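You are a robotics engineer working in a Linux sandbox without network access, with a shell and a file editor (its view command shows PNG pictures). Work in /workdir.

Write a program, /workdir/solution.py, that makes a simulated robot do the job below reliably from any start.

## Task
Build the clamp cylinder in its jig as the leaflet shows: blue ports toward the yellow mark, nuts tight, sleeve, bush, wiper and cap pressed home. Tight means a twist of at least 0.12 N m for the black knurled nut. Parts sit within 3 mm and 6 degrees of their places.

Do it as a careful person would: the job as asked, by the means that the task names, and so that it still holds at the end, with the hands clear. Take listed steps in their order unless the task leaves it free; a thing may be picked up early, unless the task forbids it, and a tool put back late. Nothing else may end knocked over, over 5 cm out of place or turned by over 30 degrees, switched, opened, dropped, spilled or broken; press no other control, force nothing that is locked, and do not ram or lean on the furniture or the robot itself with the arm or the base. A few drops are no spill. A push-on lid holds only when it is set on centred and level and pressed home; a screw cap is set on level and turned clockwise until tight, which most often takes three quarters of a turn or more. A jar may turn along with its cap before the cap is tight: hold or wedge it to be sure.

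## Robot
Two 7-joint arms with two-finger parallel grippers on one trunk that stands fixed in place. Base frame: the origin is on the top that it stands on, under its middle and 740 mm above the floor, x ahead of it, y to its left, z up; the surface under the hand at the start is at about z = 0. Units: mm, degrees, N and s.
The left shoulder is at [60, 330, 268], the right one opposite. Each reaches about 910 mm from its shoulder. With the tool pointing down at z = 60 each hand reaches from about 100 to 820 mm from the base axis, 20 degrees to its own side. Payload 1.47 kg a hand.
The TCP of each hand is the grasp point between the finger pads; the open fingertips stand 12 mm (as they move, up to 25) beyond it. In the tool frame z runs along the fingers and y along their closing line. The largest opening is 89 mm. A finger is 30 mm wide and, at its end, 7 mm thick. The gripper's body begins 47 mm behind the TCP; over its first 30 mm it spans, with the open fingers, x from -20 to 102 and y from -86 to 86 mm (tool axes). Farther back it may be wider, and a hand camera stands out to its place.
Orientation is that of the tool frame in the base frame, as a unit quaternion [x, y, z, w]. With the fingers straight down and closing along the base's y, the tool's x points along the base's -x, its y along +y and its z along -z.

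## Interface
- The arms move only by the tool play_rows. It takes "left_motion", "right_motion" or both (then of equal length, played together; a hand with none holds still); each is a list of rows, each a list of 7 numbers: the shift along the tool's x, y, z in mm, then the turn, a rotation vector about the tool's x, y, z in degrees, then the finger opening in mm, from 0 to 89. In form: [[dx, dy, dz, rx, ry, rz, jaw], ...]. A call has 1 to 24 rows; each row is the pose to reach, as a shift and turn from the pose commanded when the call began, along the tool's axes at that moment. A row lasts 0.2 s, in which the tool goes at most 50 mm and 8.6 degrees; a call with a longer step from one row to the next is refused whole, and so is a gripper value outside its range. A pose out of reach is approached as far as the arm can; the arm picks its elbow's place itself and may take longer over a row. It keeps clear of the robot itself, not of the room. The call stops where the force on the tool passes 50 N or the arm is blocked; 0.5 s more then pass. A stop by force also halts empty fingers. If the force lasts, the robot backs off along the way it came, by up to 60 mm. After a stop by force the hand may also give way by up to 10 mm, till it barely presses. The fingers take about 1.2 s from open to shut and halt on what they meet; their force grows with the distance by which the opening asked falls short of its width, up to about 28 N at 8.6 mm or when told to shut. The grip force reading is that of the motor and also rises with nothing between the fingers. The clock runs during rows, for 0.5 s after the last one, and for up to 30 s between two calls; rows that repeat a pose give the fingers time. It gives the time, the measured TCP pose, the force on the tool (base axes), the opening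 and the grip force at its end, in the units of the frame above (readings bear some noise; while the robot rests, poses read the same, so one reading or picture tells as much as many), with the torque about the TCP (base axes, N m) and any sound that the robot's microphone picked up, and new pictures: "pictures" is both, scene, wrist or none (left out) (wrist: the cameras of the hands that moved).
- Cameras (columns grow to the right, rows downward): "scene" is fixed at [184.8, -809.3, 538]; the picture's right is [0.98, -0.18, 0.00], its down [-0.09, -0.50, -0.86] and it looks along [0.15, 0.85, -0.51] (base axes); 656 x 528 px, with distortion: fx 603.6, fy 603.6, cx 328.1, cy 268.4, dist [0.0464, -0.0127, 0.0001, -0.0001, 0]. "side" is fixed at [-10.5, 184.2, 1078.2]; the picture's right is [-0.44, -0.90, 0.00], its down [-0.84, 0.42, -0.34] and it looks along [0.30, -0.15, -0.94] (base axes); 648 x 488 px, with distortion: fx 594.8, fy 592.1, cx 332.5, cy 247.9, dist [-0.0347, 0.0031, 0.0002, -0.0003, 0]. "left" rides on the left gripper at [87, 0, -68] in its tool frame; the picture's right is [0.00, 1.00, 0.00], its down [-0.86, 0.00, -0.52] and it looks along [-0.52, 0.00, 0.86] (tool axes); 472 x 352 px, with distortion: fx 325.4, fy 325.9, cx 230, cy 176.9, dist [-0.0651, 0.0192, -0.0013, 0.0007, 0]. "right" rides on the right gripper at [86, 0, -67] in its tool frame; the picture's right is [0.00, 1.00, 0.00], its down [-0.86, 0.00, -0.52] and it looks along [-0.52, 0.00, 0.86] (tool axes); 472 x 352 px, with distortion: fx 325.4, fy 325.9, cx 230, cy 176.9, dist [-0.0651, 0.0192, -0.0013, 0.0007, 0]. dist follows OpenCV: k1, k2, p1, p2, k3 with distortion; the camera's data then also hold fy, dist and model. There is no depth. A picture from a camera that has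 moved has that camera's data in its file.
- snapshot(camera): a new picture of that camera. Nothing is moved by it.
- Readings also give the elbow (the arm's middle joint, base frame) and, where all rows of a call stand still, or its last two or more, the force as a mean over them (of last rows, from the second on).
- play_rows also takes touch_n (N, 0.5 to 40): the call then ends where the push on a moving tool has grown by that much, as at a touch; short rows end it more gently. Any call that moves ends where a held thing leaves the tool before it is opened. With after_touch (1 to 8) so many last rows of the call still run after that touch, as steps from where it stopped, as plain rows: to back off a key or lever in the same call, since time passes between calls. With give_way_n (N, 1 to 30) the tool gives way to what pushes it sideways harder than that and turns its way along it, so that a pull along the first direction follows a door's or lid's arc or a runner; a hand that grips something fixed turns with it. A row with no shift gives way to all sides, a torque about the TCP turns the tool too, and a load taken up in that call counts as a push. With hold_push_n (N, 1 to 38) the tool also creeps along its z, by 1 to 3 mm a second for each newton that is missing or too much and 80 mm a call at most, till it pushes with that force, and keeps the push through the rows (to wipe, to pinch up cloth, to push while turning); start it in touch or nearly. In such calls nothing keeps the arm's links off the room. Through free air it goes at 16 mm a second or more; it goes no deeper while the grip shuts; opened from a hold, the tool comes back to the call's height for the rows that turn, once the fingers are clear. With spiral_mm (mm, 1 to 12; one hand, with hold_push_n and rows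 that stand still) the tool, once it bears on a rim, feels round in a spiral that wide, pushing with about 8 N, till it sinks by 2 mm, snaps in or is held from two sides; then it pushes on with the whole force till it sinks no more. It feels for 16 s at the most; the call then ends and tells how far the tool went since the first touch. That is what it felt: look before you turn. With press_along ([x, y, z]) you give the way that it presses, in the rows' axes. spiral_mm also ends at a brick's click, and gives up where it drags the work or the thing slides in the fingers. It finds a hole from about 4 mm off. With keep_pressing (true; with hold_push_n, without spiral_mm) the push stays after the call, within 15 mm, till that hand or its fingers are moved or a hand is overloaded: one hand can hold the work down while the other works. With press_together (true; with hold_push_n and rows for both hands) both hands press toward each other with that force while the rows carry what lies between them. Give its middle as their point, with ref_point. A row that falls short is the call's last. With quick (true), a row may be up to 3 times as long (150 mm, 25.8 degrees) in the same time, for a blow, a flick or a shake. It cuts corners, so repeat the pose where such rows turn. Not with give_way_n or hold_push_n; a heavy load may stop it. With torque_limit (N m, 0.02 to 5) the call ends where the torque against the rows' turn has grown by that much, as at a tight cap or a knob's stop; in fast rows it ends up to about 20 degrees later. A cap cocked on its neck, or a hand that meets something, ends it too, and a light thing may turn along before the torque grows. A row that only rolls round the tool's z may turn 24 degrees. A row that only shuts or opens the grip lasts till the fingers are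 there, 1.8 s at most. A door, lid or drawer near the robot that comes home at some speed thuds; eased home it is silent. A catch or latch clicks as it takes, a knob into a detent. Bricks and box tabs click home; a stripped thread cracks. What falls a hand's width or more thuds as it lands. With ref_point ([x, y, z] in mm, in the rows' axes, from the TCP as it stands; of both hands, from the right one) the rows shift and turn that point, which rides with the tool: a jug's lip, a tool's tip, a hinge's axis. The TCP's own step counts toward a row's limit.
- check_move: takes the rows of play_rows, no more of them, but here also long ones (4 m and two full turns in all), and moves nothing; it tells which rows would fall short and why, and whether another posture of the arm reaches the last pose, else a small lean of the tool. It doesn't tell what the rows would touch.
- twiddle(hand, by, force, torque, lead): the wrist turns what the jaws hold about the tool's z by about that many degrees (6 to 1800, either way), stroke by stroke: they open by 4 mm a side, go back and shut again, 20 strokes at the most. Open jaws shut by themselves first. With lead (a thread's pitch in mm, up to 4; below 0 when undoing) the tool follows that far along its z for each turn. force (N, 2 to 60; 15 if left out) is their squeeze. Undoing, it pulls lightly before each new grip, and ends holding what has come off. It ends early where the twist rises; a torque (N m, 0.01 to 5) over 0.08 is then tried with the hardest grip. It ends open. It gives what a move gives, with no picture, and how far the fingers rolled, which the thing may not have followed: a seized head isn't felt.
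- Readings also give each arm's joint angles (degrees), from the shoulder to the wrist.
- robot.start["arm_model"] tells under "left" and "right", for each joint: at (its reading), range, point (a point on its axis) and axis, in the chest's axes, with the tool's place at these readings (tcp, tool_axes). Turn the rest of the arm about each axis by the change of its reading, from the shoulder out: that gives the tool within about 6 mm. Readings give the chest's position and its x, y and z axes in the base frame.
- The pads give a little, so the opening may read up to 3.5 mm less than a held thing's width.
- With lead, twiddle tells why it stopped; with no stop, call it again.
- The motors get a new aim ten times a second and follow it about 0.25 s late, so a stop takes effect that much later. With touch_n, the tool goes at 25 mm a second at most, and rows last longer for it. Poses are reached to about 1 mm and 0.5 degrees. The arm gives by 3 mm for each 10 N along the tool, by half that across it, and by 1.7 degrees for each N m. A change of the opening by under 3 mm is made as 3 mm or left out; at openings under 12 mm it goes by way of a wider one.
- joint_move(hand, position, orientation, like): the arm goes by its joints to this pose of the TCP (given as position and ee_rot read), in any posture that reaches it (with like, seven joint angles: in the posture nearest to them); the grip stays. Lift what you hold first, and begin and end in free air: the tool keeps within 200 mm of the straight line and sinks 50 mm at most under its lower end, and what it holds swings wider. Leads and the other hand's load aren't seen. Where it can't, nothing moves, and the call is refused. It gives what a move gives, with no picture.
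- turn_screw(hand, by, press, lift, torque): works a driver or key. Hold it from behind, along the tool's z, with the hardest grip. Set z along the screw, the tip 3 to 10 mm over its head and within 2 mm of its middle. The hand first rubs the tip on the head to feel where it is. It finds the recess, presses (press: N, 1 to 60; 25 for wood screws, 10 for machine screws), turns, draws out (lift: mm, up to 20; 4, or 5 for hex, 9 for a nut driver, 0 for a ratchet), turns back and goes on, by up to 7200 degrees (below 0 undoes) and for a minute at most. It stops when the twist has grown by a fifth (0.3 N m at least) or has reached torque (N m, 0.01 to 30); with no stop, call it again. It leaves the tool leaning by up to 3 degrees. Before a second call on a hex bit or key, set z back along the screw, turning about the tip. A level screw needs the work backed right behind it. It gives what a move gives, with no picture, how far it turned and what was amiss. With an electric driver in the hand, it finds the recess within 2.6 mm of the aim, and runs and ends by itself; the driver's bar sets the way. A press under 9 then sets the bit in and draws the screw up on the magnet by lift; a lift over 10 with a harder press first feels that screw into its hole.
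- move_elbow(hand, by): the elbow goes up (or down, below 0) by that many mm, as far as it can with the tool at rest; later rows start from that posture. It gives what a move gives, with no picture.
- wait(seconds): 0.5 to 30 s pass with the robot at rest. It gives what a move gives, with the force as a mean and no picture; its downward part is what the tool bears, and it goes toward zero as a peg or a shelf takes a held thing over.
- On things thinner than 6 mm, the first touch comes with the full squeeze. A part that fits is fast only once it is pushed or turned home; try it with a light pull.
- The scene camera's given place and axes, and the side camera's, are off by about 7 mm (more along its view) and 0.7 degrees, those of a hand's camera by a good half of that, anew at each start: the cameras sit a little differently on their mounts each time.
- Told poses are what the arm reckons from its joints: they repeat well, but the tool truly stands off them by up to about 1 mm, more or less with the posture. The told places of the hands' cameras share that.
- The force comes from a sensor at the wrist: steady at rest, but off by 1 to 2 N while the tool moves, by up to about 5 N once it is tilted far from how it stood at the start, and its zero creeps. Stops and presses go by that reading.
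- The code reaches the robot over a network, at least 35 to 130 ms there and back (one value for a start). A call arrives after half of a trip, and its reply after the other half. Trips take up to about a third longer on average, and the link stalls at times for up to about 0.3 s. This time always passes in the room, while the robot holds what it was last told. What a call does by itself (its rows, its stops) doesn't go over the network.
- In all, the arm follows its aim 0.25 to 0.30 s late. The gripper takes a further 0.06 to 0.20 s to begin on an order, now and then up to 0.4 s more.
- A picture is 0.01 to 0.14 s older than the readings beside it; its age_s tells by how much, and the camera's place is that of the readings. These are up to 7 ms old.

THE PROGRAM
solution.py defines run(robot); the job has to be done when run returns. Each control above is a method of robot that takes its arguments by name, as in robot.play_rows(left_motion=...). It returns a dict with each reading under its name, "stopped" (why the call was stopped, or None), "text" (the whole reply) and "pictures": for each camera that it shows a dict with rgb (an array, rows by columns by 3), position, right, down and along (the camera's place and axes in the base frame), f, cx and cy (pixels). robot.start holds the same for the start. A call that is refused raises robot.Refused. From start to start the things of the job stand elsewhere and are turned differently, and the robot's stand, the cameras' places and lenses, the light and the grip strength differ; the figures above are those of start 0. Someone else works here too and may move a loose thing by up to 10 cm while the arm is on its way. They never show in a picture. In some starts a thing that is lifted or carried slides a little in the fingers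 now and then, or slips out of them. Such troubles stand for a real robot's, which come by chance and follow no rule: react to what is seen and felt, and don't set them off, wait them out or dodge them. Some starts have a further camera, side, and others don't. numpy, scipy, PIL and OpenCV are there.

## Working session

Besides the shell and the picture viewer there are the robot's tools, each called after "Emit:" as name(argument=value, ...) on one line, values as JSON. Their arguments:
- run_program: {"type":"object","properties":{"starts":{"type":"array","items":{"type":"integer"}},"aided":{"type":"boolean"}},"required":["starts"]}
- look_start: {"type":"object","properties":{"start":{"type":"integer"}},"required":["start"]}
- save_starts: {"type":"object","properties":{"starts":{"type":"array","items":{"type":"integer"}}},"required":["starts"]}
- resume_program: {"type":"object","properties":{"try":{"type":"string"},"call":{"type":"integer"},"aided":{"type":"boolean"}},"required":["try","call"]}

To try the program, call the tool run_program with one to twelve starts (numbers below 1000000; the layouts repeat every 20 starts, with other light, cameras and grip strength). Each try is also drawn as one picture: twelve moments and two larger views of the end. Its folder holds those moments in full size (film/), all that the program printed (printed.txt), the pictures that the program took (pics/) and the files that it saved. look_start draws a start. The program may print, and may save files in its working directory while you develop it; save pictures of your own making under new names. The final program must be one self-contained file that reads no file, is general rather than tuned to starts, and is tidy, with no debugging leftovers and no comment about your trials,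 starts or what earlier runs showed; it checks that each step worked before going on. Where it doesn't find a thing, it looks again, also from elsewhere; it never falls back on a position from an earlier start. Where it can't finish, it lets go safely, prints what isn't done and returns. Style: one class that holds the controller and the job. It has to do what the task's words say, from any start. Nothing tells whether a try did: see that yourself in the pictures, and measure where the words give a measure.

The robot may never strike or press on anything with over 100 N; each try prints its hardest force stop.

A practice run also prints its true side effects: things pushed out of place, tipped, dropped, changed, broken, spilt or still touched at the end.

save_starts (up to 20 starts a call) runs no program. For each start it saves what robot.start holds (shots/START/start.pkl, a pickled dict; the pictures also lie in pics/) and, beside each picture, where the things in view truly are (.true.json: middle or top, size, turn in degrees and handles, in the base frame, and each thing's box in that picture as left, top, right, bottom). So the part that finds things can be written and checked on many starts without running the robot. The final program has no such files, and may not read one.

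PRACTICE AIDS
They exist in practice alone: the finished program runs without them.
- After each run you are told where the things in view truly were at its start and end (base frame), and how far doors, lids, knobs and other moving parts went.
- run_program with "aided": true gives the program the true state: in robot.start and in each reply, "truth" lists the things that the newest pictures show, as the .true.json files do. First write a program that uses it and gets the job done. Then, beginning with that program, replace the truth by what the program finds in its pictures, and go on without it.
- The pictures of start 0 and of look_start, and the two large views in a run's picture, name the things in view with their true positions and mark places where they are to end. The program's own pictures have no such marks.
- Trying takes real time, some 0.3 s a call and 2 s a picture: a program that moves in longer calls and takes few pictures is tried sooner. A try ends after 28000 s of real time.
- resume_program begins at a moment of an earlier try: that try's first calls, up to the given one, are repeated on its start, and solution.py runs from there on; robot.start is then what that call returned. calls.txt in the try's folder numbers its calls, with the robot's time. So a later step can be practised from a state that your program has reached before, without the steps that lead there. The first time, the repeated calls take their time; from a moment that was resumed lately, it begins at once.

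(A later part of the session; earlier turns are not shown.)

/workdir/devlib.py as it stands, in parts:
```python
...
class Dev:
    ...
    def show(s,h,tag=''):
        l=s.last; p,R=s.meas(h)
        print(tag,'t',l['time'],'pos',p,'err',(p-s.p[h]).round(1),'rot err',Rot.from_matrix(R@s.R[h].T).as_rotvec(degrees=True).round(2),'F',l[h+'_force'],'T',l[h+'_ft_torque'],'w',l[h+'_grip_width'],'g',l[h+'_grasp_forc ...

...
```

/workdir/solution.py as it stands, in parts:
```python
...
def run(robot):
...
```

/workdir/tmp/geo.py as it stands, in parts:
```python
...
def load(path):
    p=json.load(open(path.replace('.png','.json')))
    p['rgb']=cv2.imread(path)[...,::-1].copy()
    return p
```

View /workdir/tmp/a.png

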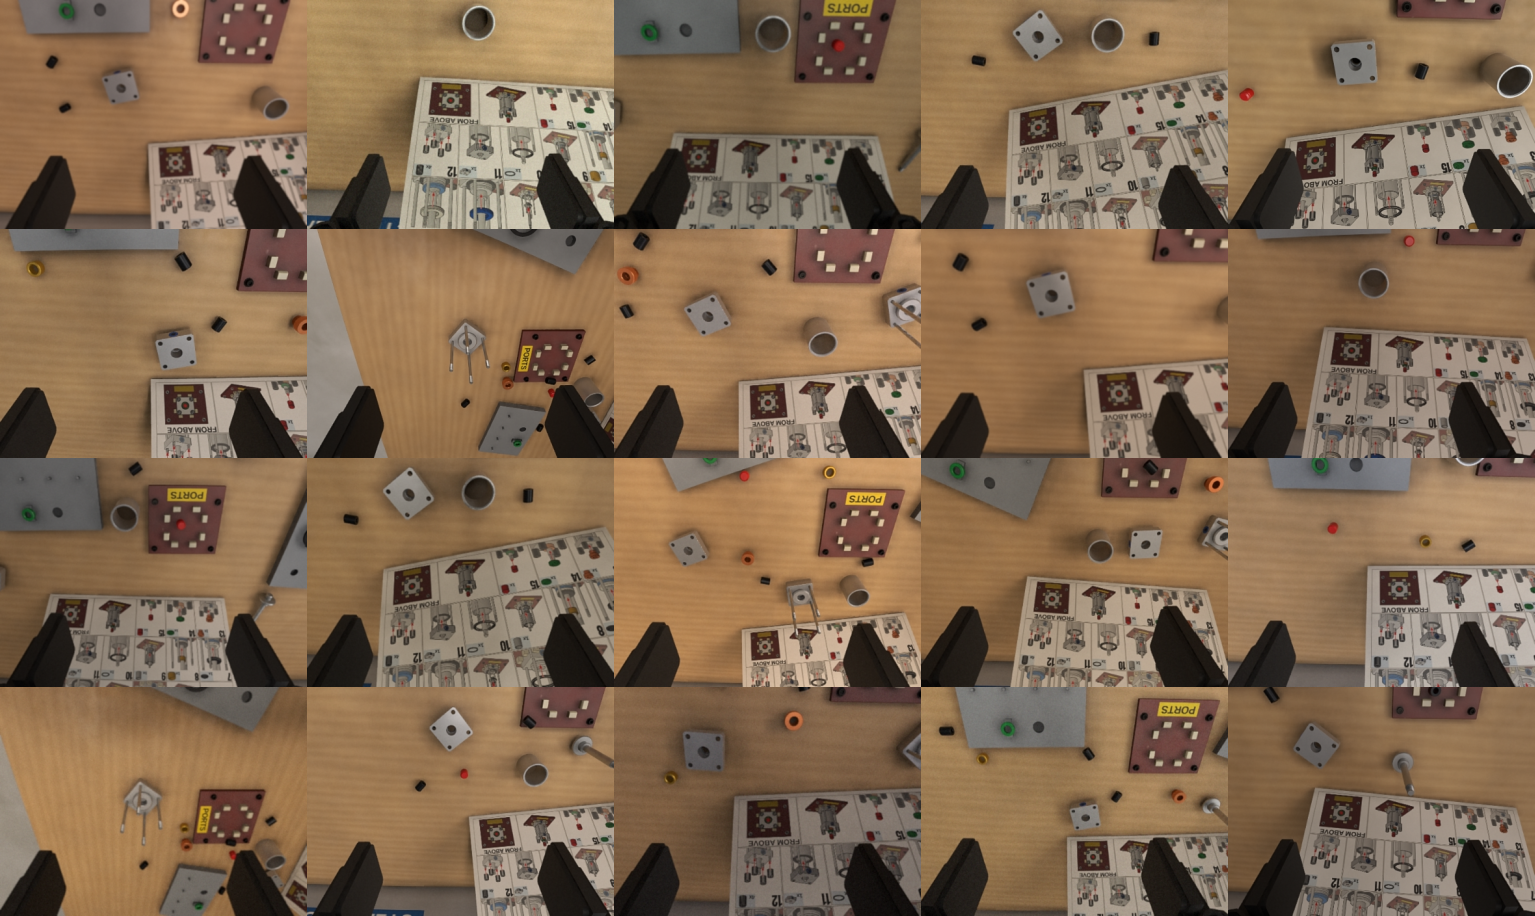

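```bash
cd /workdir; mkdir -p src
cat > build.py <<'E'
import sys,glob
src=''.join(open(f).read() for f in sorted(glob.glob('/workdir/src/*.py')))
open('/workdir/work.py','w').write(src)
if len(sys.argv)>1: src+='\n\n'+open('/workdir/devaid.py').read()+'\n\n'+open(sys.argv[1]).read()
open('/workdir/solution.py','w').write(src)
compile(src,'solution.py','exec')
print(len(src.splitlines()),'lines')
E
cat > src/10_head.py <<'E'
"""Builds the clamp cylinder in its jig, in the order of the leaflet.

Lengths are in mm, angles in degrees, forces in N, all in the robot's base frame.
"""
import math
from types import SimpleNamespace as Record

import cv2
import numpy as np
from scipy import ndimage
from scipy.optimize import least_squares
from scipy.spatial.transform import Rotation

HANDS = ("left", "right")
UP = np.array([0.0, 0.0, 1.0])
OPEN = 89.0
WOOD = np.array([165.0, 125.0, 80.0])  # pictures are balanced so that the bench has this colour

JIG_TOP = 10.0
TRAY_TOP = 18.0


E
cat > src/20_geometry.py <<'E'
# ---------------------------------------------------------------- geometry

def wrap(angle, period=360.0):
    return (angle + period / 2) % period - period / 2


def unit(vector):
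    return np.asarray(vector, float) / np.linalg.norm(vector)


def heading(angle):
    return np.array([math.cos(math.radians(angle)), math.sin(math.radians(angle)), 0.0])


def bearing(vector):
    return math.degrees(math.atan2(vector[1], vector[0]))


def turn_z(angle):
    return Rotation.from_euler("z", angle, degrees=True).as_matrix()


def at_height(point, z):
    return np.array([point[0], point[1], z], float)


def apart(a, b):
    """Distance between two points, seen from above."""
    return math.hypot(a[0] - b[0], a[1] - b[1])


def tool_axes(yaw, lean=0.0):
    """Tool frame with the camera facing `yaw`; a positive lean raises the camera."""
    return turn_z(yaw) @ Rotation.from_euler("y", 180 + lean, degrees=True).as_matrix()


def finger_reach(opening):
    """How far the fingertips stand beyond the TCP: they swing on 55 mm links."""
    return math.sqrt(55.0 ** 2 - ((opening - 18.0) / 2) ** 2) - 29.7


def box(xs, ys, zs):
    return np.array([[x, y, z] for x in xs for y in ys for z in zs], float)


def circle(radius, z=0.0, count=48):
    angles = np.arange(count) * 2 * np.pi / count
    return np.c_[radius * np.cos(angles), radius * np.sin(angles), np.full(count, z)]


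def cylinder(radius, low, high, count=48):
    return np.vstack([circle(radius, low, count), circle(radius, high, count)])


# ---------------------------------------------------------------- arm kinematics

def forward_kinematics(arm, angles):
    """Joint places, joint axes, TCP and tool axes for each row of joint angles."""
    turn, shift = np.tile(np.eye(3), (len(angles), 1, 1)), np.tile(arm.chest, (len(angles), 1))
    places, axes = [], []
    for k, (point, axis) in enumerate(zip(arm.point, arm.axis)):
        places.append(turn @ point + shift)
        axes.append(turn @ axis)
        step = Rotation.from_rotvec(np.outer(angles[:, k] - arm.at[k], axis), degrees=True)
        turn = turn @ step.as_matrix()
        shift = places[-1] - turn @ point
    return np.stack(places, 1), np.stack(axes, 1), turn @ arm.tcp + shift, turn @ arm.tool


def posture_cost(arm, angles):
    """Cost and its gradient: the elbow likes to be up, and every joint off its stops."""
    weights = np.array([0, 0, 1, 0, 0.3, 0, 0.1]) / 90.0 ** 2
    low = np.maximum(arm.range[:, 0] + 25 - angles, 0) / 15
    high = np.maximum(angles - arm.range[:, 1] + 25, 0) / 15
    cost = (weights * angles ** 2 + low ** 2 + high ** 2).sum(1)
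    return cost, 2 * weights * angles + 2 * (high - low) / 15


def inverse_kinematics(arm, positions, frames, seeds=None):
    """Joint angles for each pose, their cost (inf where out of reach) and the joints' places."""
    if seeds is None:
        sense = arm.axis[0, 2]
        out = positions - 200 * frames[:, :, 2] - arm.point[0]
        azimuth = np.degrees(np.arctan2(out[:, 1], out[:, 0]))
        yaw = np.degrees(np.arctan2(-frames[:, 0, 1], frames[:, 1, 1]))
        seeds = np.tile([0.0, 5, 0, 110, 0, 70, 0], (len(positions), 1))
        seeds[:, 0] = sense * azimuth
        seeds[:, 6] = np.clip(wrap(sense * (azimuth - yaw) - 180), -160, 160)
    angles = np.array(seeds, float)
    for step in range(41):
        places, axes, tcp, tool = forward_kinematics(arm, angles)
        twist = Rotation.from_matrix(frames @ tool.transpose(0, 2, 1)).as_rotvec()
        error = np.c_[(positions - tcp) / 250, twist]
        if step == 40:
            break
        jacobian = np.concatenate([np.cross(axes, tcp[:, None] - places) / 250, axes], 2)
        normal = jacobian.transpose(0, 2, 1) @ jacobian + 2e-3 * np.eye(6)
        drift = np.clip(-posture_cost(arm, angles)[1] * (8.0 if step < 32 else 0.0), -0.15, 0.15)
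        wanted = error - np.einsum("nji,nj->ni", jacobian, drift)
        change = np.degrees(drift + (jacobian @ np.linalg.solve(normal, wanted[..., None]))[..., 0])
        change *= np.minimum(1, 20 / (np.abs(change).max(1, keepdims=True) + 1e-9))
        angles = np.clip(angles + change, arm.range[:, 0] + 3, arm.range[:, 1] - 3)
    cost = np.where(np.linalg.norm(error, axis=1) < 0.004, posture_cost(arm, angles)[0], np.inf)
    return angles, cost, places


E
cat > src/30_camera.py <<'E'
# ---------------------------------------------------------------- cameras

def make_view(picture, camera):
    left, _, right = np.linalg.svd([picture["right"], picture["down"], picture["along"]])
    origin, axes = np.array(picture["position"], float), left @ right
    return Record(camera=camera, image=picture["rgb"].astype(np.float32), origin=origin, axes=axes,
                  told_origin=origin, told_axes=axes,
                  focal=np.array([picture["f"], picture.get("fy", picture["f"])]),
                  centre=np.array([picture["cx"], picture["cy"]]),
                  distortion=np.array(picture.get("dist", np.zeros(5)), float))


def remount(view, mount):
    """Corrects a view by its camera's mounting error: a shift, and a turn in mm at 200 mm."""
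    view.origin = view.told_origin + mount[:3] @ view.told_axes
    view.axes = Rotation.from_rotvec(mount[3:6] / 200).as_matrix() @ view.told_axes


def project(view, points):
    local = (np.asarray(points, float) - view.origin) @ view.axes.T
    depth = np.maximum(local[..., 2], 1e-3)
    x, y = np.clip(local[..., 0] / depth, -1.5, 1.5), np.clip(local[..., 1] / depth, -1.5, 1.5)
    k1, k2, p1, p2, k3 = view.distortion
    r = x * x + y * y
    gain = 1 + r * (k1 + r * (k2 + r * k3))
    bent = [x * gain + 2 * p1 * x * y + p2 * (r + 2 * x * x),
            y * gain + p1 * (r + 2 * y * y) + 2 * p2 * x * y]
    return np.stack(bent, -1) * view.focal + view.centre


def back_project(view, pixels, z):
    """The points at height z that the pixels show."""
    plain = (np.asarray(pixels, float).reshape(-1, 1, 2) - view.centre) / view.focal
    plain = cv2.undistortPoints(plain, np.eye(3), view.distortion).reshape(-1, 2)
    rays = np.c_[plain, np.ones(len(plain))] @ view.axes
    return view.origin + rays * ((z - view.origin[2]) / np.minimum(rays[:, 2], -1e-3))[:, None]


def in_picture(view, pixels, margin=3):
    size = np.array(view.image.shape[1::-1])
    return np.all((pixels > margin) & (pixels < size - 1 - margin), axis=-1)


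def sample(image, pixels):
    flat = pixels.reshape(-1, 2).astype(np.float32)
    flat = np.pad(flat, ((0, -len(flat) % 256 or 256), (0, 0))).reshape(-1, 256, 2)
    values = cv2.remap(image, flat, None, cv2.INTER_LINEAR, borderMode=cv2.BORDER_REPLICATE)
    values = values.reshape(-1, *image.shape[2:])[:pixels.size // 2]
    return values.reshape(pixels.shape[:-1] + image.shape[2:])


def tones(colours):
    """Redness, blueness and lightness as log ratios; the bench has about 0.27, -0.43 and 0."""
    r, g, b = np.moveaxis(np.log(np.maximum(colours, 0) + 4), -1, 0)
    return r - g, b - g, np.log(np.maximum(colours, 0).max(-1) + 4) - math.log(WOOD[0] + 4)


def bench_colour(view):
    """The bench's colour as this camera sees it, or None where it hardly shows."""
    grid = box(np.arange(50, 750, 10), np.arange(-700, 700, 10), [0])
    pixels = project(view, grid)
    colours = sample(view.image, pixels[in_picture(view, pixels)])
    red, blue, _ = tones(colours)
    wooden = (red > 0.1) & (red < 0.6) & (blue > -0.8) & (blue < -0.2) & (red - blue > 0.5)
    return np.median(colours[wooden], axis=0) if wooden.sum() > 100 else None


def colour_mask(colours, name):
    red, blue, light = tones(colours)
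    if name == "yellow":
        return (blue < -0.8) & (red < 0.5) & (red > -0.05) & (light > -0.9)
    if name == "maroon":
        return (red > 0.25) & (red < 1.0) & (blue > -0.25) & (light < -0.1) & (light > -1.4)
    if name == "cream":
        return (red < 0.25) & (light > -0.5)
    raise KeyError(name)


def blobs(mask, least):
    """The pixels of each connected patch of a mask."""
    count, labels, stats, _ = cv2.connectedComponentsWithStats(mask.astype(np.uint8))
    found = []
    for k in range(1, count):
        left, top, width, height, area = stats[k]
        if area >= least:
            rows, columns = np.nonzero(labels[top:top + height, left:left + width] == k)
            found.append(np.c_[columns + left, rows + top].astype(float))
    return found


# ---------------------------------------------------------------- fitting shapes to edges

def outline(view, corners, gap=3.0):
    """Points along the silhouette of a convex body, with their outward normals in the picture.

    Each point is given as (corner, next corner, share of the way between them).
    """
    pixels = project(view, corners)
    first = cv2.convexHull(pixels.astype(np.float32), returnPoints=False).ravel()
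    second = np.roll(first, -1)
    sides = pixels[second] - pixels[first]
    lengths = np.linalg.norm(sides, axis=1) + 1e-9
    ends = np.r_[0, np.cumsum(lengths)]
    along = np.arange(gap / 2, ends[-1], gap)
    side = np.searchsorted(ends, along) - 1
    normals = np.c_[sides[:, 1], -sides[:, 0]] / lengths[:, None]
    normals *= np.sign(np.sum(normals * (pixels[first] - pixels.mean(0))))
    return first[side], second[side], (along - ends[side]) / lengths[side], normals[side]


def find_edges(view, pixels, normals, contrast, reach):
    """Offset and strength of the best edge along each normal.

    `contrast` weighs the colour inside against that outside; None takes any change.
    """
    steps = np.arange(-reach - 1.5, reach + 1.6, 0.5)
    profile = sample(view.image, pixels[:, None] + steps[:, None] * normals[:, None])
    change = (profile[:, :-4] + profile[:, 1:-3] - profile[:, 3:-1] - profile[:, 4:]) / 2
    change = np.linalg.norm(change, axis=2) / 1.7 if contrast is None else change @ np.array(contrast)
    steps = steps[2:-2]
    best = np.argmax((change * (1 - 0.4 * (steps / reach) ** 2))[:, 1:-1], axis=1) + 1
    before, peak, after = (change[np.arange(len(best)), best + k] for k in (-1, 0, 1))
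    fine = np.clip(0.5 * (before - after) / np.minimum(before - 2 * peak + after, -1e-6), -1, 1)
    is_peak = (peak >= before - 1) & (peak >= after - 1)
    return steps[best] + 0.5 * fine, np.where(is_peak, peak, 0)


E
cat > src/40_jig.py <<'E'
# ---------------------------------------------------------------- the jig

DARKER, LIGHTER = (-0.33, -0.33, -0.33), (0.33, 0.33, 0.33)


def jig_bodies():
    """Convex pieces of the jig round its middle, the label toward -x, each with its contrast."""
    bodies = [(box((-75, 60), (-70, 70), (0, JIG_TOP)), DARKER),
              (box((-70.5, -48.5), (-35, 35), (JIG_TOP, JIG_TOP + 0.2)), (0.4, 0.6, 0))]
    profile = ((29.6, JIG_TOP), (40, JIG_TOP), (40, 22), (31.5, 22), (29.6, 17))
    for quarter in range(4):
        for side in (-18.1, 18.1):
            block = np.array([[x, side + y, z] for x, z in profile for y in (-6.6, 6.6)])
            bodies.append((block @ turn_z(90 * quarter).T, (0, 0.6, 0.4)))
    return bodies


def jig_likeness(view, middle, yaw):
    """The share of the jig's colour pattern that a view shows at this place."""
    blocks = np.array([body[body[:, 2] == 22].mean(0) for body, _ in jig_bodies()[2:]])
    plate = np.vstack([box((-60, -25, 0, 25), (-60, 60), [JIG_TOP]), box([52], (-30, 0, 30), [JIG_TOP]),
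                       box((-12, 0, 12), (-12, 0, 12), [JIG_TOP])])
    label = box((-67.5, -51.5), (-30, -15, 0, 15, 30), [JIG_TOP])
    shares = []
    for points, colour in ((blocks, "cream"), (plate, "maroon"), (label, "yellow")):
        pixels = project(view, points @ turn_z(yaw).T + at_height(middle, 0))
        shares.append(np.mean(colour_mask(sample(view.image, pixels), colour) & in_picture(view, pixels)))
    return 0.3 * shares[0] + 0.5 * shares[1] + 0.2 * shares[2]


def spot_jig(view):
    """(likeness, middle, yaw) of the best match of the jig in a view, found from its label."""
    best = (0.0, None, None)
    yellow = cv2.morphologyEx(colour_mask(view.image, "yellow").astype(np.uint8), cv2.MORPH_CLOSE,
                              np.ones((3, 3), np.uint8))
    for pixels in blobs(yellow, 25):
        points = back_project(view, pixels, JIG_TOP)[:, :2]
        centre, size, angle = cv2.minAreaRect(points.astype(np.float32))
        if not (45 < max(size) < 90 and 12 < min(size) < 40 and np.hypot(*centre) < 1000):
            continue
        across = angle + (90 if size[0] > size[1] else 0)
        for yaw in across + np.array([-4, 0, 4, 176, 180, 184]):
            middle = at_height(centre, 0) + 59.5 * heading(yaw)
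            best = max(best, (jig_likeness(view, middle, yaw), middle, wrap(yaw)), key=lambda b: b[0])
    return best


E
cat > devaid.py <<'E'
E
python3 build.py; python3 - <<'E'
import glob,pickle,time
from work import *
for f in sorted(glob.glob('shots/*/start.pkl'),key=lambda f:int(f.split('/')[1])%20):
    S=pickle.load(open(f,'rb')); out=[]
    for c,p in S['pictures'].items():
        v=make_view(p,c); w=bench_colour(v)
        if w is not None: v.image*=(WOOD/w).astype(np.float32)
        s,m,y=spot_jig(v)
        out.append(f"{c[:2]} {s:.2f}"+(f" {m[0]:.0f},{m[1]:.0f},{y:.0f}" if m is not None else '')+('' if w is not None else '!'))
    print(f.split('/')[1],' | '.join(out))
S=pickle.load(open('shots/0/start.pkl','rb'))
for h in HANDS:
    m=S['arm_model'][h]
    arm=Record(at=np.array(m['at']),range=np.array(m['range']),point=np.array(m['point']),axis=np.array([unit(a) for a in m['axis']]),tcp=np.array(m['tcp']),tool=np.array(m['tool_axes']).T,chest=np.array(S['chest position']))
    P=np.array([[350,50,200]]*6+[[300,-300,250]]*2,float); F=np.array([tool_axes(*a) for a in((0,0),(90,0),(180,0),(-90,0),(0,70),(180,70),(-90,0),(0,0))])
    t=time.time(); q,c,_=inverse_kinematics(arm,P,F); print(time.time()-t); print(np.c_[q.round(),c.round(2)])
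E
```

```text
302 lines
100 sc 0.69 355,105,-4 | ri 0.00 | le 0.00 | si 1.00 346,46,-3
0 sc 0.97 350,60,-0 | ri 0.00 | le 0.00 | si 1.00 352,54,0
20 sc 0.97 350,51,0 | ri 0.00 | le 0.00 | si 0.98 350,54,-0
21 sc 0.00 | ri 0.00 | le 0.00 | si 0.90 342,211,1
101 sc 0.95 342,212,5 | ri 0.00 | le 0.00 | si 0.96 354,199,-0
1 sc 0.00 | ri 0.00 | le 0.00 | si 1.00 360,203,-0
102 sc 0.36 401,-69,-0 | ri 0.95 404,-103,-4 | le 0.88 396,-93,4 | si 0.81 404,-102,-0
2 sc 0.85 399,-96,4 | ri 0.00 | le 0.93 395,-96,-1 | si 0.95 398,-99,-3
22 sc 0.93 401,-105,1 | ri 0.93 402,-103,1 | le 0.00 | si 0.95 411,-103,-1
3 sc 0.91 273,138,-1 | ri 0.00 | le 0.00 | si 0.96 251,155,-3
23 sc 0.85 256,150,4 | ri 0.00 | le 0.00 | si 1.00 257,151,-1
103 sc 0.77 258,144,-0 | ri 0.00 | le 0.00 | si 1.00 247,149,0
1004 sc 0.91 414,17,3 | ri 1.00 398,2,-3 | le 0.00 | si 0.98 399,10,0
4 sc 0.79 389,30,0 | ri 0.00 | le 1.00 399,0,-1 | si 1.00 405,-8,-4
5 sc 0.91 381,97,1 | ri 0.00 | le 0.00 | si 0.95 397,94,0
1005 sc 0.69 395,127,4 | ri 0.00 | le 0.95 401,98,0 | si 0.95 397,102,0
1006 sc 0.89 351,262,-0 | ri 0.00 | le 0.00 | si 0.00
6 sc 0.84 368,226,6 | ri 0.00 | le 0.00 | si 0.94 349,244,0
50007 sc 0.89 390,177,-3 | ri 0.00 | le 0.00 | si 0.98 405,199,-0
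7 sc 0.97 389,191,-1 | ri 0.00 | le 0.00 | si 1.00 399,199,0
50008 sc 0.33 227,166,-170 | ri 0.00 | le 0.00 | si 0.97 354,153,4
8 sc 0.82 345,124,-1 | ri 0.00 | le 0.00 | si 0.95 345,148,0
9 sc 0.86 355,209,-1 | ri 0.00 | le 0.00 | si 1.00 355,148,3
29 sc 0.54 365,162,3 | ri 0.00 | le 0.00 | si 0.97 356,147,-0
10 sc 0.81 397,-22,-4 | ri 1.00 395,-2,-3 | le 0.00 | si 1.00 407,8,0
11 sc 0.87 387,-128,-4 | ri 0.78 400,-105,-3 | le 0.00 | si 1.00 397,-92,-0
12 sc 0.84 390,-194,1 | ri 0.88 410,-196,-3 | le 0.00 | si 0.95 404,-201,0
33 sc 0.93 397,112,-3 | ri 0.00 | le 1.00 395,99,0 | si 1.00 404,94,-2
13 sc 0.79 382,106,5 | ri 0.95 399,96,-4 | le 1.00 400,96,-0 | si 1.00 405,92,-4
50013 sc 0.83 398,113,-2 | ri 1.00 402,90,-1 | le 0.51 407,100,3 | si 0.94 402,104,2
777714 sc 0.74 328,96,7 | ri 0.00 | le 0.00 | si 0.97 299,149,5
14 sc 0.88 286,134,-0 | ri 0.00 | le 0.00 | si 0.87 288,145,-4
15 sc 0.93 406,135,0 | ri 0.00 | le 0.00 | si 1.00 405,90,0
16 sc 0.88 418,-53,-3 | ri 1.00 403,-107,-3 | le 0.00 | si 1.00 400,-96,-1
17 sc 0.70 337,202,-3 | ri 0.00 | le 0.91 354,201,3 | si 0.57 362,197,3
1018 sc 0.98 556,41,91 | ri 1.00 555,50,90 | le 0.97 547,52,91 | si 0.96 551,50,90
18 sc 0.77 549,50,87 | ri 1.00 554,49,90 | le 0.97 553,48,90 | si 1.00 552,47,87
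38 sc 0.79 541,89,89 | ri 1.00 548,56,90 | le 1.00 551,51,90 | si 1.00 531,49,90
39 sc 0.89 409,208,0 | ri 0.00 | le 0.00 | si 0.98 401,205,1
19 sc 0.77 387,194,0 | ri 0.00 | le 0.00 | si 0.98 404,201,-0
0.010161399841308594
[[ 4.60e+01 -1.10e+01 -2.00e+00  1.33e+02 -0.00e+00  5.70e+01 -1.36e+02
   2.30e-01]
 [ 4.50e+01 -1.10e+01 -1.00e+00  1.33e+02 -0.00e+00  5.70e+01 -4.60e+01
   3.00e-02]
 [ 4.30e+01 -1.10e+01  1.00e+00  1.33e+02  0.00e+00  5.70e+01  4.40e+01
   2.00e-02]
 [ 4.20e+01 -1.10e+01  2.00e+00  1.33e+02  0.00e+00  5.70e+01  1.34e+02
   2.20e-01]
 [ 1.90e+01  3.90e+01  1.00e+01  8.40e+01  2.60e+01  1.20e+02 -1.50e+02
   3.20e-01]
 [ 6.60e+01 -1.50e+01  5.00e+00  1.58e+02 -9.20e+01  6.20e+01  1.40e+02
   5.70e-01]
 [ 7.50e+01  4.90e+01 -1.50e+01  4.20e+01  1.10e+01  9.00e+01  1.55e+02
   4.50e-01]
 [ 6.80e+01  4.90e+01  2.00e+00  4.20e+01 -2.00e+00  9.00e+01 -1.10e+02
   1.50e-01]]
0.009600639343261719
[[ 5.20e+01  3.00e+00  1.00e+00  1.18e+02 -0.00e+00  5.90e+01 -1.27e+02
   2.00e-01]
 [ 5.30e+01  3.00e+00 -1.00e+00  1.18e+02  0.00e+00  5.90e+01  1.43e+02
   2.50e-01]
 [ 5.30e+01  3.00e+00 -0.00e+00  1.18e+02  0.00e+00  5.90e+01  5.30e+01
   3.00e-02]
 [ 5.30e+01  3.00e+00  0.00e+00  1.18e+02 -0.00e+00  5.90e+01 -3.70e+01
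   2.00e-02]
 [ 2.80e+01  5.10e+01  9.00e+00  6.50e+01  3.50e+01  1.22e+02 -1.39e+02
   2.90e-01]
 [ 7.70e+01  3.00e+00  0.00e+00  1.39e+02 -8.70e+01  6.60e+01  1.39e+02
   5.20e-01]
 [ 1.20e+01 -4.90e+01 -4.00e+00  1.52e+02 -3.00e+00  7.70e+01 -8.00e+01
   8.00e-02]
 [ 4.20e+01 -5.50e+01 -2.50e+01  1.51e+02 -2.00e+01  8.10e+01 -1.50e+02
   3.70e-01]]
```

```bash
cd /workdir; cat > src/60_class.py <<'E'
class Unfinished(Exception):
    """A step that could not be done."""


class CylinderBuilder:
    """The controller of both arms, and the job."""

    def __init__(self, robot):
        self.robot = robot
        self.state = dict(robot.start)
        self.arms = {hand: self.arm_model(hand) for hand in HANDS}
        self.aim = {hand: self.pose(hand) for hand in HANDS}
        self.jaw = dict.fromkeys(HANDS, OPEN)
        self.parked = set()
        self.mount = {hand: np.zeros(6) for hand in HANDS}
        self.balance = {}
        self.jig = None

    def arm_model(self, hand):
        model = self.robot.start["arm_model"][hand]
        return Record(at=np.array(model["at"]), range=np.array(model["range"]),
                      point=np.array(model["point"]), axis=np.array([unit(a) for a in model["axis"]]),
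                      tcp=np.array(model["tcp"]), tool=np.array(model["tool_axes"]).T,
                      chest=np.array(self.robot.start["chest position"]))

    # ------------------------------------------------------------ readings

    def call(self, control, **arguments):
        reply = getattr(self.robot, control)(**arguments)
        self.state.update(reply)
        return reply

    def pose(self, hand):
        return (np.array(self.state[f"{hand}_position"], float),
                Rotation.from_quat(self.state[f"{hand}_ee_rot"]).as_matrix())

    def force(self, hand):
        return np.array(self.state[f"{hand}_force"], float)

    def opening(self, hand):
        return self.state[f"{hand}_grip_width"]

    # ------------------------------------------------------------ motion

    def play(self, hand, poses, **options):
        """Takes the tool through the poses; tells whether it got to the last one."""
        for first in range(0, len(poses), 24):
            batch = poses[first:first + 24]
            origin, axes = self.aim[hand]
            rows = [[*(axes.T @ (p - origin)).tolist(),
                     *Rotation.from_matrix(axes.T @ r).as_rotvec(degrees=True).tolist(), self.jaw[hand]]
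                    for p, r in batch]
            reply = self.call("play_rows", **{f"{hand}_motion": rows}, **options)
            position, reached = self.pose(hand)
            miss = Rotation.from_matrix(reached.T @ batch[-1][1]).magnitude()
            if reply["stopped"] or np.linalg.norm(position - batch[-1][0]) > 14 or miss > 0.07:
                self.aim[hand] = (position, batch[-1][1] if miss < 0.015 else reached)
                return False
            self.aim[hand] = batch[-1]
        return True

    def move(self, hand, position=None, axes=None, step=40.0, **options):
        """A straight move, `step` mm to the row."""
        start, start_axes = self.aim[hand]
        shift = np.zeros(3) if position is None else np.asarray(position, float) - start
        turn = np.zeros(3) if axes is None else Rotation.from_matrix(start_axes.T @ axes).as_rotvec()
        count = max(1, math.ceil(np.linalg.norm(shift) / step), math.ceil(np.linalg.norm(turn) / 0.14))
        shares = np.arange(1, count + 1) / count
        return self.play(hand, [(start + s * shift, start_axes @ Rotation.from_rotvec(s * turn).as_matrix())
                                for s in shares], **options)

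    def shift(self, hand, by, **options):
        return self.move(hand, self.aim[hand][0] + by, **options)

    def grip(self, hand, opening):
        self.jaw[hand] = float(np.clip(opening, 0, OPEN))
        self.move(hand)

    def swing(self, hand, position, axes, posture):
        """A move by the joints through free air; tells whether the arm got there."""
        other = HANDS[1 - HANDS.index(hand)]
        if other not in self.parked:
            self.park(other)
        self.parked.discard(hand)
        return self.joint_move(hand, position, axes, posture)

    def joint_move(self, hand, position, axes, posture):
        try:
            self.call("joint_move", hand=hand, position=np.asarray(position, float).tolist(),
                      orientation=Rotation.from_matrix(axes).as_quat().tolist(), like=posture.tolist())
        except self.robot.Refused:
            return False
        arrived = np.linalg.norm(self.pose(hand)[0] - position) < 5
        self.aim[hand] = (np.asarray(position, float), axes) if arrived else self.pose(hand)
        return arrived

    def rise(self, hand, height):
        position = self.aim[hand][0]
        if position[2] < height - 1:
            self.move(hand, at_height(position, height))

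    def park(self, hand):
        """Takes a hand out of the way, high up at its own side."""
        self.rise(hand, 250)
        arm = self.arms[hand]
        side = np.sign(arm.point[0, 1])
        for azimuth in (50, 30, 70, 10):
            position = at_height(arm.point[0], 330) + 320 * heading(side * azimuth)
            axes = tool_axes(side * (azimuth + 60))
            angles, _, _ = inverse_kinematics(arm, position[None], axes[None])
            if self.joint_move(hand, position, axes, angles[0]):
                break
        self.parked.add(hand)

    # ------------------------------------------------------------ looking

    def view_of(self, picture, camera):
        """A picture, colour-balanced and with its camera's true place."""
        view = make_view(picture, camera)
        if camera not in self.balance:
            colour = bench_colour(view)
            if colour is not None:
                self.balance[camera] = (WOOD / colour).astype(np.float32)
        view.image *= self.balance.get(camera, 1.0)
        if camera in HANDS:
            remount(view, self.mount[camera])
            view.tool, view.opening = self.pose(camera), self.opening(camera)
        return view

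    def look(self, camera):
        return self.view_of(self.robot.snapshot(camera=camera)["pictures"][camera], camera)

    def look_at(self, point, distance, hands=HANDS, leans=(31, 15, 0, -15), yaws=None):
        """A picture of the point from about that far, by whichever hand and turn suits best."""
        options = []
        for hand in hands:
            turns = [(yaw, lean) for yaw in (range(0, 360, 15) if yaws is None else yaws) for lean in leans]
            frames = np.array([tool_axes(*turn) for turn in turns])
            positions = point - frames @ (CAMERA_PLACE + distance * CAMERA_AIM)
            angles, costs, _ = inverse_kinematics(self.arms[hand], positions, frames)
            now = np.array(self.state[f"{hand}_joint angles"])
            costs += np.abs(angles - now).max(1) / 300 + 0.3 * (hand in self.parked)
            costs += [abs(lean - leans[0]) / 40 for _, lean in turns]
            options += [(cost, hand, *rest) for cost, *rest in zip(costs, positions, frames, angles)
                        if np.isfinite(cost)]
        for _, hand, position, axes, posture in sorted(options, key=lambda o: o[0])[:12]:
            if self.swing(hand, position, axes, posture):
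                return self.look(hand)
        return None

    def find_jig(self):
        """The jig's rough place, from the pictures of the start or else by searching the bench."""
        sightings = [spot_jig(self.view_of(picture, camera))
                     for camera, picture in self.robot.start["pictures"].items()]
        places = [(380, 100), (380, -150), (380, 350), (600, 0), (380, -400), (200, 0)]
        while True:
            likeness, middle, yaw = max(sightings, key=lambda s: s[0])
            if likeness > 0.6:
                view = self.look_at(at_height(middle, JIG_TOP), 380)
                likeness, middle, yaw = spot_jig(view) if view else (0, None, None)
                if likeness > 0.7:
                    self.jig = Record(middle=middle, yaw=yaw)
                    return view
            if not places:
                raise Unfinished("the jig was not found")
            view = self.look_at(at_height(places.pop(0), 0), 430)
            sightings = [spot_jig(view) if view else (0, None, None)]

    def on_jig(self, x, y, z=0.0):
        """A point given in the jig's own axes; the yellow mark lies toward its -x."""
        return self.jig.middle + turn_z(self.jig.yaw) @ [x, y, z]

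    def survey(self):
        """Pictures of the whole bench round the jig, and closer ones of the jig by each hand."""
        views = [self.find_jig()]
        spots = [self.on_jig(x, y) for x in (-140, 110) for y in (-340, -115, 115, 340)]
        for hand in sorted(HANDS, key=lambda h: h in self.parked):
            shoulder, other = (self.arms[h].point[0] for h in (hand, HANDS[1 - HANDS.index(hand)]))
            base_yaw = bearing(self.jig.middle - shoulder) + np.sign(shoulder[1]) * 95
            for turn, lean, distance in ((-45, 0, 290), (0, 31, 280), (45, 10, 290)):
                views.append(self.look_at(self.on_jig(-10, 0, JIG_TOP), distance, [hand], (lean, lean - 10),
                                          base_yaw + turn + np.array([0, 10, -10])))
            own = [spot for spot in spots if apart(spot, shoulder) <= apart(spot, other)]
            for spot in sorted(own, key=lambda s: abs(s[1] - self.jig.middle[1])):
                views.append(self.look_at(spot, 420, [hand]) or self.look_at(spot, 520))
        return [view for view in views if view]
E
cat >> src/10_head.py <<'E'
E
python3 - <<'E'
s=open('/workdir/src/10_head.py').read()
s=s.replace('''
JIG_TOP''','''CAMERA_PLACE = np.array([87.0, 0.0, -68.0])  # in the tool frame
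CAMERA_AIM = np.array([-0.46, 0.0, 0.888])  # a line of sight that passes clear of the fingers

JIG_TOP''',1).replace('colour\nCAMERA','colour\nCAMERA')
open('/workdir/src/10_head.py','w').write(s)
E
cat > devaid.py <<'E'
import pickle, time, sys
def dump(name,obj):
    def slim(v):
        if isinstance(v,Record) and hasattr(v,'image'):
            v=Record(**vars(v)); v.image=v.image.astype(np.float16)
        elif isinstance(v,(list,tuple)): v=[slim(x) for x in v]
        elif isinstance(v,dict): v={k:slim(x) for k,x in v.items()}
        return v
    pickle.dump(slim(obj),open(name+'.pkl','wb'))
def show(b,h,tag=''):
    l=b.state; p,R=b.pose(h)
    print(tag,'t',l['time'],p,'e',(p-b.aim[h][0]).round(1),'F',l[h+'_force'],'T',l[h+'_ft_torque'],'w',l[h+'_grip_width'],'g',l[h+'_grasp_force'],(l['stopped'] or '')[:60], l.get('sound',''))
E
cat > tmp/exp.py <<'E'
def run(robot):
    b=CylinderBuilder(robot)
    t=time.time()
    jm=b.joint_move
    dev=[]
    def jm2(hand,position,axes,posture):
        ok=jm(hand,position,axes,posture)
        dev.append(int(np.abs(np.array(b.state[hand+'_joint angles'])-posture).max()) if ok else 'X')
        return ok
    b.joint_move=jm2
    views=b.survey()
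    print(len(views),b.jig,dev,round(time.time()-t))
    dump('survey',dict(views=views,jig=b.jig,balance=b.balance))
E
python3 build.py tmp/exp.py
```

```text
519 lines
```

Emit:
run_program(starts=[0,18,3])

```text
start 0: the program ran to its end; ended at 34 s after 35 calls; force stops 0; side effects: none; picture: runs/008_start0/film.png
truly, at the start (base frame, mm): end cover middle [300.0, 251.0, 59.0], turned 146.0 degrees; piston rod middle [589.0, 384.0, 13.0], turned 77.0 degrees; black gasket middle [374.0, 456.0, 28.0], turned -101.0 degrees; black gasket middle [358.0, 374.0, 28.0], turned -101.0 degrees; blue piston seal middle [286.0, 474.0, 29.0], turned -101.0 degrees; white guide ring middle [270.0, 391.0, 29.0], turned -101.0 degrees; dark piston plate middle [463.0, 439.0, 29.0], turned -101.0 degrees; cylinder barrel middle [482.0, 125.0, 28.0], turned -18.0 degrees; rod cover middle [453.0, -164.0, 14.0], turned -77.0 degrees; brass cushion sleeve middle [270.0, -333.0, 7.0], turned -102.0 degrees; bronze rod bush middle [318.0, -61.0, 12.0], turned 70.0 degrees; green wiper ring middle [320.0, -240.0, 30.0], turned -90.0 degrees; red thread cap middle [195.0, -151.0, 9.0], turned 123.0 degrees; black knurled nut middle [408.0, -292.0, 8.0], turned -137.0 degrees; black knurled nut middle [506.0, -287.0, 8.0], turned -173.0 degrees; black knurled nut middle [220.0, -350.0, 8.0], turned 81.0 degrees
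truly, at the end (base frame, mm): end cover middle [300.0, 251.0, 59.0], turned 146.0 degrees; piston rod middle [589.0, 384.0, 13.0], turned 77.0 degrees; black gasket middle [374.0, 456.0, 28.0], turned -101.0 degrees; black gasket middle [358.0, 374.0, 28.0], turned -101.0 degrees; blue piston seal middle [286.0, 474.0, 29.0], turned -101.0 degrees; white guide ring middle [270.0, 391.0, 29.0], turned -101.0 degrees; dark piston plate middle [463.0, 439.0, 29.0], turned -101.0 degrees; cylinder barrel middle [482.0, 125.0, 28.0], turned -18.0 degrees; rod cover middle [453.0, -164.0, 14.0], turned -77.0 degrees; brass cushion sleeve middle [270.0, -333.0, 7.0], turned -102.0 degrees; bronze rod bush middle [318.0, -61.0, 12.0], turned 70.0 degrees; green wiper ring middle [320.0, -240.0, 30.0], turned -90.0 degrees; red thread cap middle [195.0, -151.0, 9.0], turned 123.0 degrees; black knurled nut middle [408.0, -292.0, 8.0], turned -137.0 degrees; black knurled nut middle [506.0, -287.0, 8.0], turned -173.0 degrees; black knurled nut middle [220.0, -350.0, 8.0], turned 81.0 degrees
15 namespace(middle=array([350.23029437,  49.59469528,   0.        ]), yaw=np.float64(0.09560266882181168)) [2, 8, 1, 5, 3, 0, 0, 0, 'X', 'X', 'X', 0, 2, 0, 0, 1, 1, 0, 4, 1] 65

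start 18: the program ran to its end; ended at 35 s after 32 calls; force stops 0; side effects: none; picture: runs/008_start18/film.png
truly, at the start (base frame, mm): end cover middle [494.0, -141.0, 59.0], turned 142.0 degrees; piston rod middle [282.0, 247.0, 64.0], turned -6.0 degrees; black gasket middle [197.0, -28.0, 28.0], turned -21.0 degrees; black gasket middle [275.0, -58.0, 28.0], turned -21.0 degrees; blue piston seal middle [164.0, -112.0, 29.0], turned -21.0 degrees; white guide ring middle [243.0, -142.0, 29.0], turned -21.0 degrees; dark piston plate middle [229.0, 56.0, 29.0], turned -21.0 degrees; cylinder barrel middle [637.0, 156.0, 28.0], turned -98.0 degrees; rod cover middle [751.0, 195.0, 14.0], turned -52.0 degrees; brass cushion sleeve middle [574.0, -49.0, 7.0], turned 174.0 degrees; bronze rod bush middle [618.0, -42.0, 12.0], turned 95.0 degrees; green wiper ring middle [839.0, 13.0, 30.0], turned -12.0 degrees; red thread cap middle [658.0, 79.0, 9.0], turned 57.0 degrees; black knurled nut middle [609.0, 60.0, 18.0], turned -15.0 degrees; black knurled nut middle [557.0, 145.0, 7.0], turned 47.0 degrees; black knurled nut middle [798.0, 78.0, 7.0], turned 80.0 degrees
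truly, at the end (base frame, mm): end cover middle [494.0, -141.0, 59.0], turned 142.0 degrees; piston rod middle [282.0, 247.0, 64.0], turned -6.0 degrees; black gasket middle [197.0, -28.0, 28.0], turned -21.0 degrees; black gasket middle [275.0, -58.0, 28.0], turned -21.0 degrees; blue piston seal middle [164.0, -112.0, 29.0], turned -21.0 degrees; white guide ring middle [243.0, -142.0, 29.0], turned -21.0 degrees; dark piston plate middle [229.0, 56.0, 29.0], turned -21.0 degrees; cylinder barrel middle [637.0, 156.0, 28.0], turned -98.0 degrees; rod cover middle [751.0, 195.0, 14.0], turned -52.0 degrees; brass cushion sleeve middle [574.0, -49.0, 7.0], turned 174.0 degrees; bronze rod bush middle [618.0, -42.0, 12.0], turned 95.0 degrees; green wiper ring middle [839.0, 13.0, 30.0], turned -12.0 degrees; red thread cap middle [658.0, 79.0, 9.0], turned 57.0 degrees; black knurled nut middle [609.0, 60.0, 18.0], turned -15.0 degrees; black knurled nut middle [557.0, 145.0, 7.0], turned 47.0 degrees; black knurled nut middle [798.0, 78.0, 7.0], turned 80.0 degrees
15 namespace(middle=array([546.712505  ,  50.23810791,   0.        ]), yaw=np.float64(89.97333526611328)) [2, 0, 1, 1, 1, 0, 1, 0, 1, 2, 0, 1, 1, 0, 1, 0, 1] 66

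start 3: the program ran to its end; ended at 38 s after 33 calls; force stops 0; side effects: none; picture: runs/008_start3/film.png
truly, at the start (base frame, mm): end cover middle [265.0, 307.0, 59.0], turned 163.0 degrees; piston rod middle [106.0, 130.0, 64.0], turned 35.0 degrees; black gasket middle [270.0, 549.0, 28.0], turned -103.0 degrees; black gasket middle [250.0, 467.0, 28.0], turned -103.0 degrees; blue piston seal middle [182.0, 570.0, 29.0], turned -103.0 degrees; white guide ring middle [163.0, 488.0, 29.0], turned -103.0 degrees; dark piston plate middle [357.0, 528.0, 29.0], turned -103.0 degrees; cylinder barrel middle [362.0, 105.0, 28.0], turned -149.0 degrees; rod cover middle [369.0, 1.0, 14.0], turned -55.0 degrees; brass cushion sleeve middle [178.0, 42.0, 7.0], turned 173.0 degrees; bronze rod bush middle [7.0, -221.0, 12.0], turned -45.0 degrees; green wiper ring middle [216.0, -138.0, 30.0], turned -89.0 degrees; red thread cap middle [87.0, -236.0, 9.0], turned -99.0 degrees; black knurled nut middle [374.0, 191.0, 8.0], turned -97.0 degrees; black knurled nut middle [411.0, -108.0, 8.0], turned -85.0 degrees; black knurled nut middle [290.0, 36.0, 8.0], turned -3.0 degrees
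truly, at the end (base frame, mm): end cover middle [265.0, 307.0, 59.0], turned 163.0 degrees; piston rod middle [106.0, 130.0, 64.0], turned 35.0 degrees; black gasket middle [270.0, 549.0, 28.0], turned -103.0 degrees; black gasket middle [250.0, 467.0, 28.0], turned -103.0 degrees; blue piston seal middle [182.0, 570.0, 29.0], turned -103.0 degrees; white guide ring middle [163.0, 488.0, 29.0], turned -103.0 degrees; dark piston plate middle [357.0, 528.0, 29.0], turned -103.0 degrees; cylinder barrel middle [362.0, 105.0, 28.0], turned -149.0 degrees; rod cover middle [369.0, 1.0, 14.0], turned -55.0 degrees; brass cushion sleeve middle [178.0, 42.0, 7.0], turned 173.0 degrees; bronze rod bush middle [7.0, -221.0, 12.0], turned -45.0 degrees; green wiper ring middle [216.0, -138.0, 30.0], turned -89.0 degrees; red thread cap middle [87.0, -236.0, 9.0], turned -99.0 degrees; black knurled nut middle [374.0, 191.0, 8.0], turned -97.0 degrees; black knurled nut middle [411.0, -108.0, 8.0], turned -85.0 degrees; black knurled nut middle [290.0, 36.0, 8.0], turned -3.0 degrees
15 namespace(middle=array([248.53536498, 149.40774183,   0.        ]), yaw=np.float64(-0.21051788330078125)) [3, 11, 'X', 3, 2, 2, 0, 1, 2, 0, 0, 0, 0, 1, 0, 1, 0, 4] 75
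```

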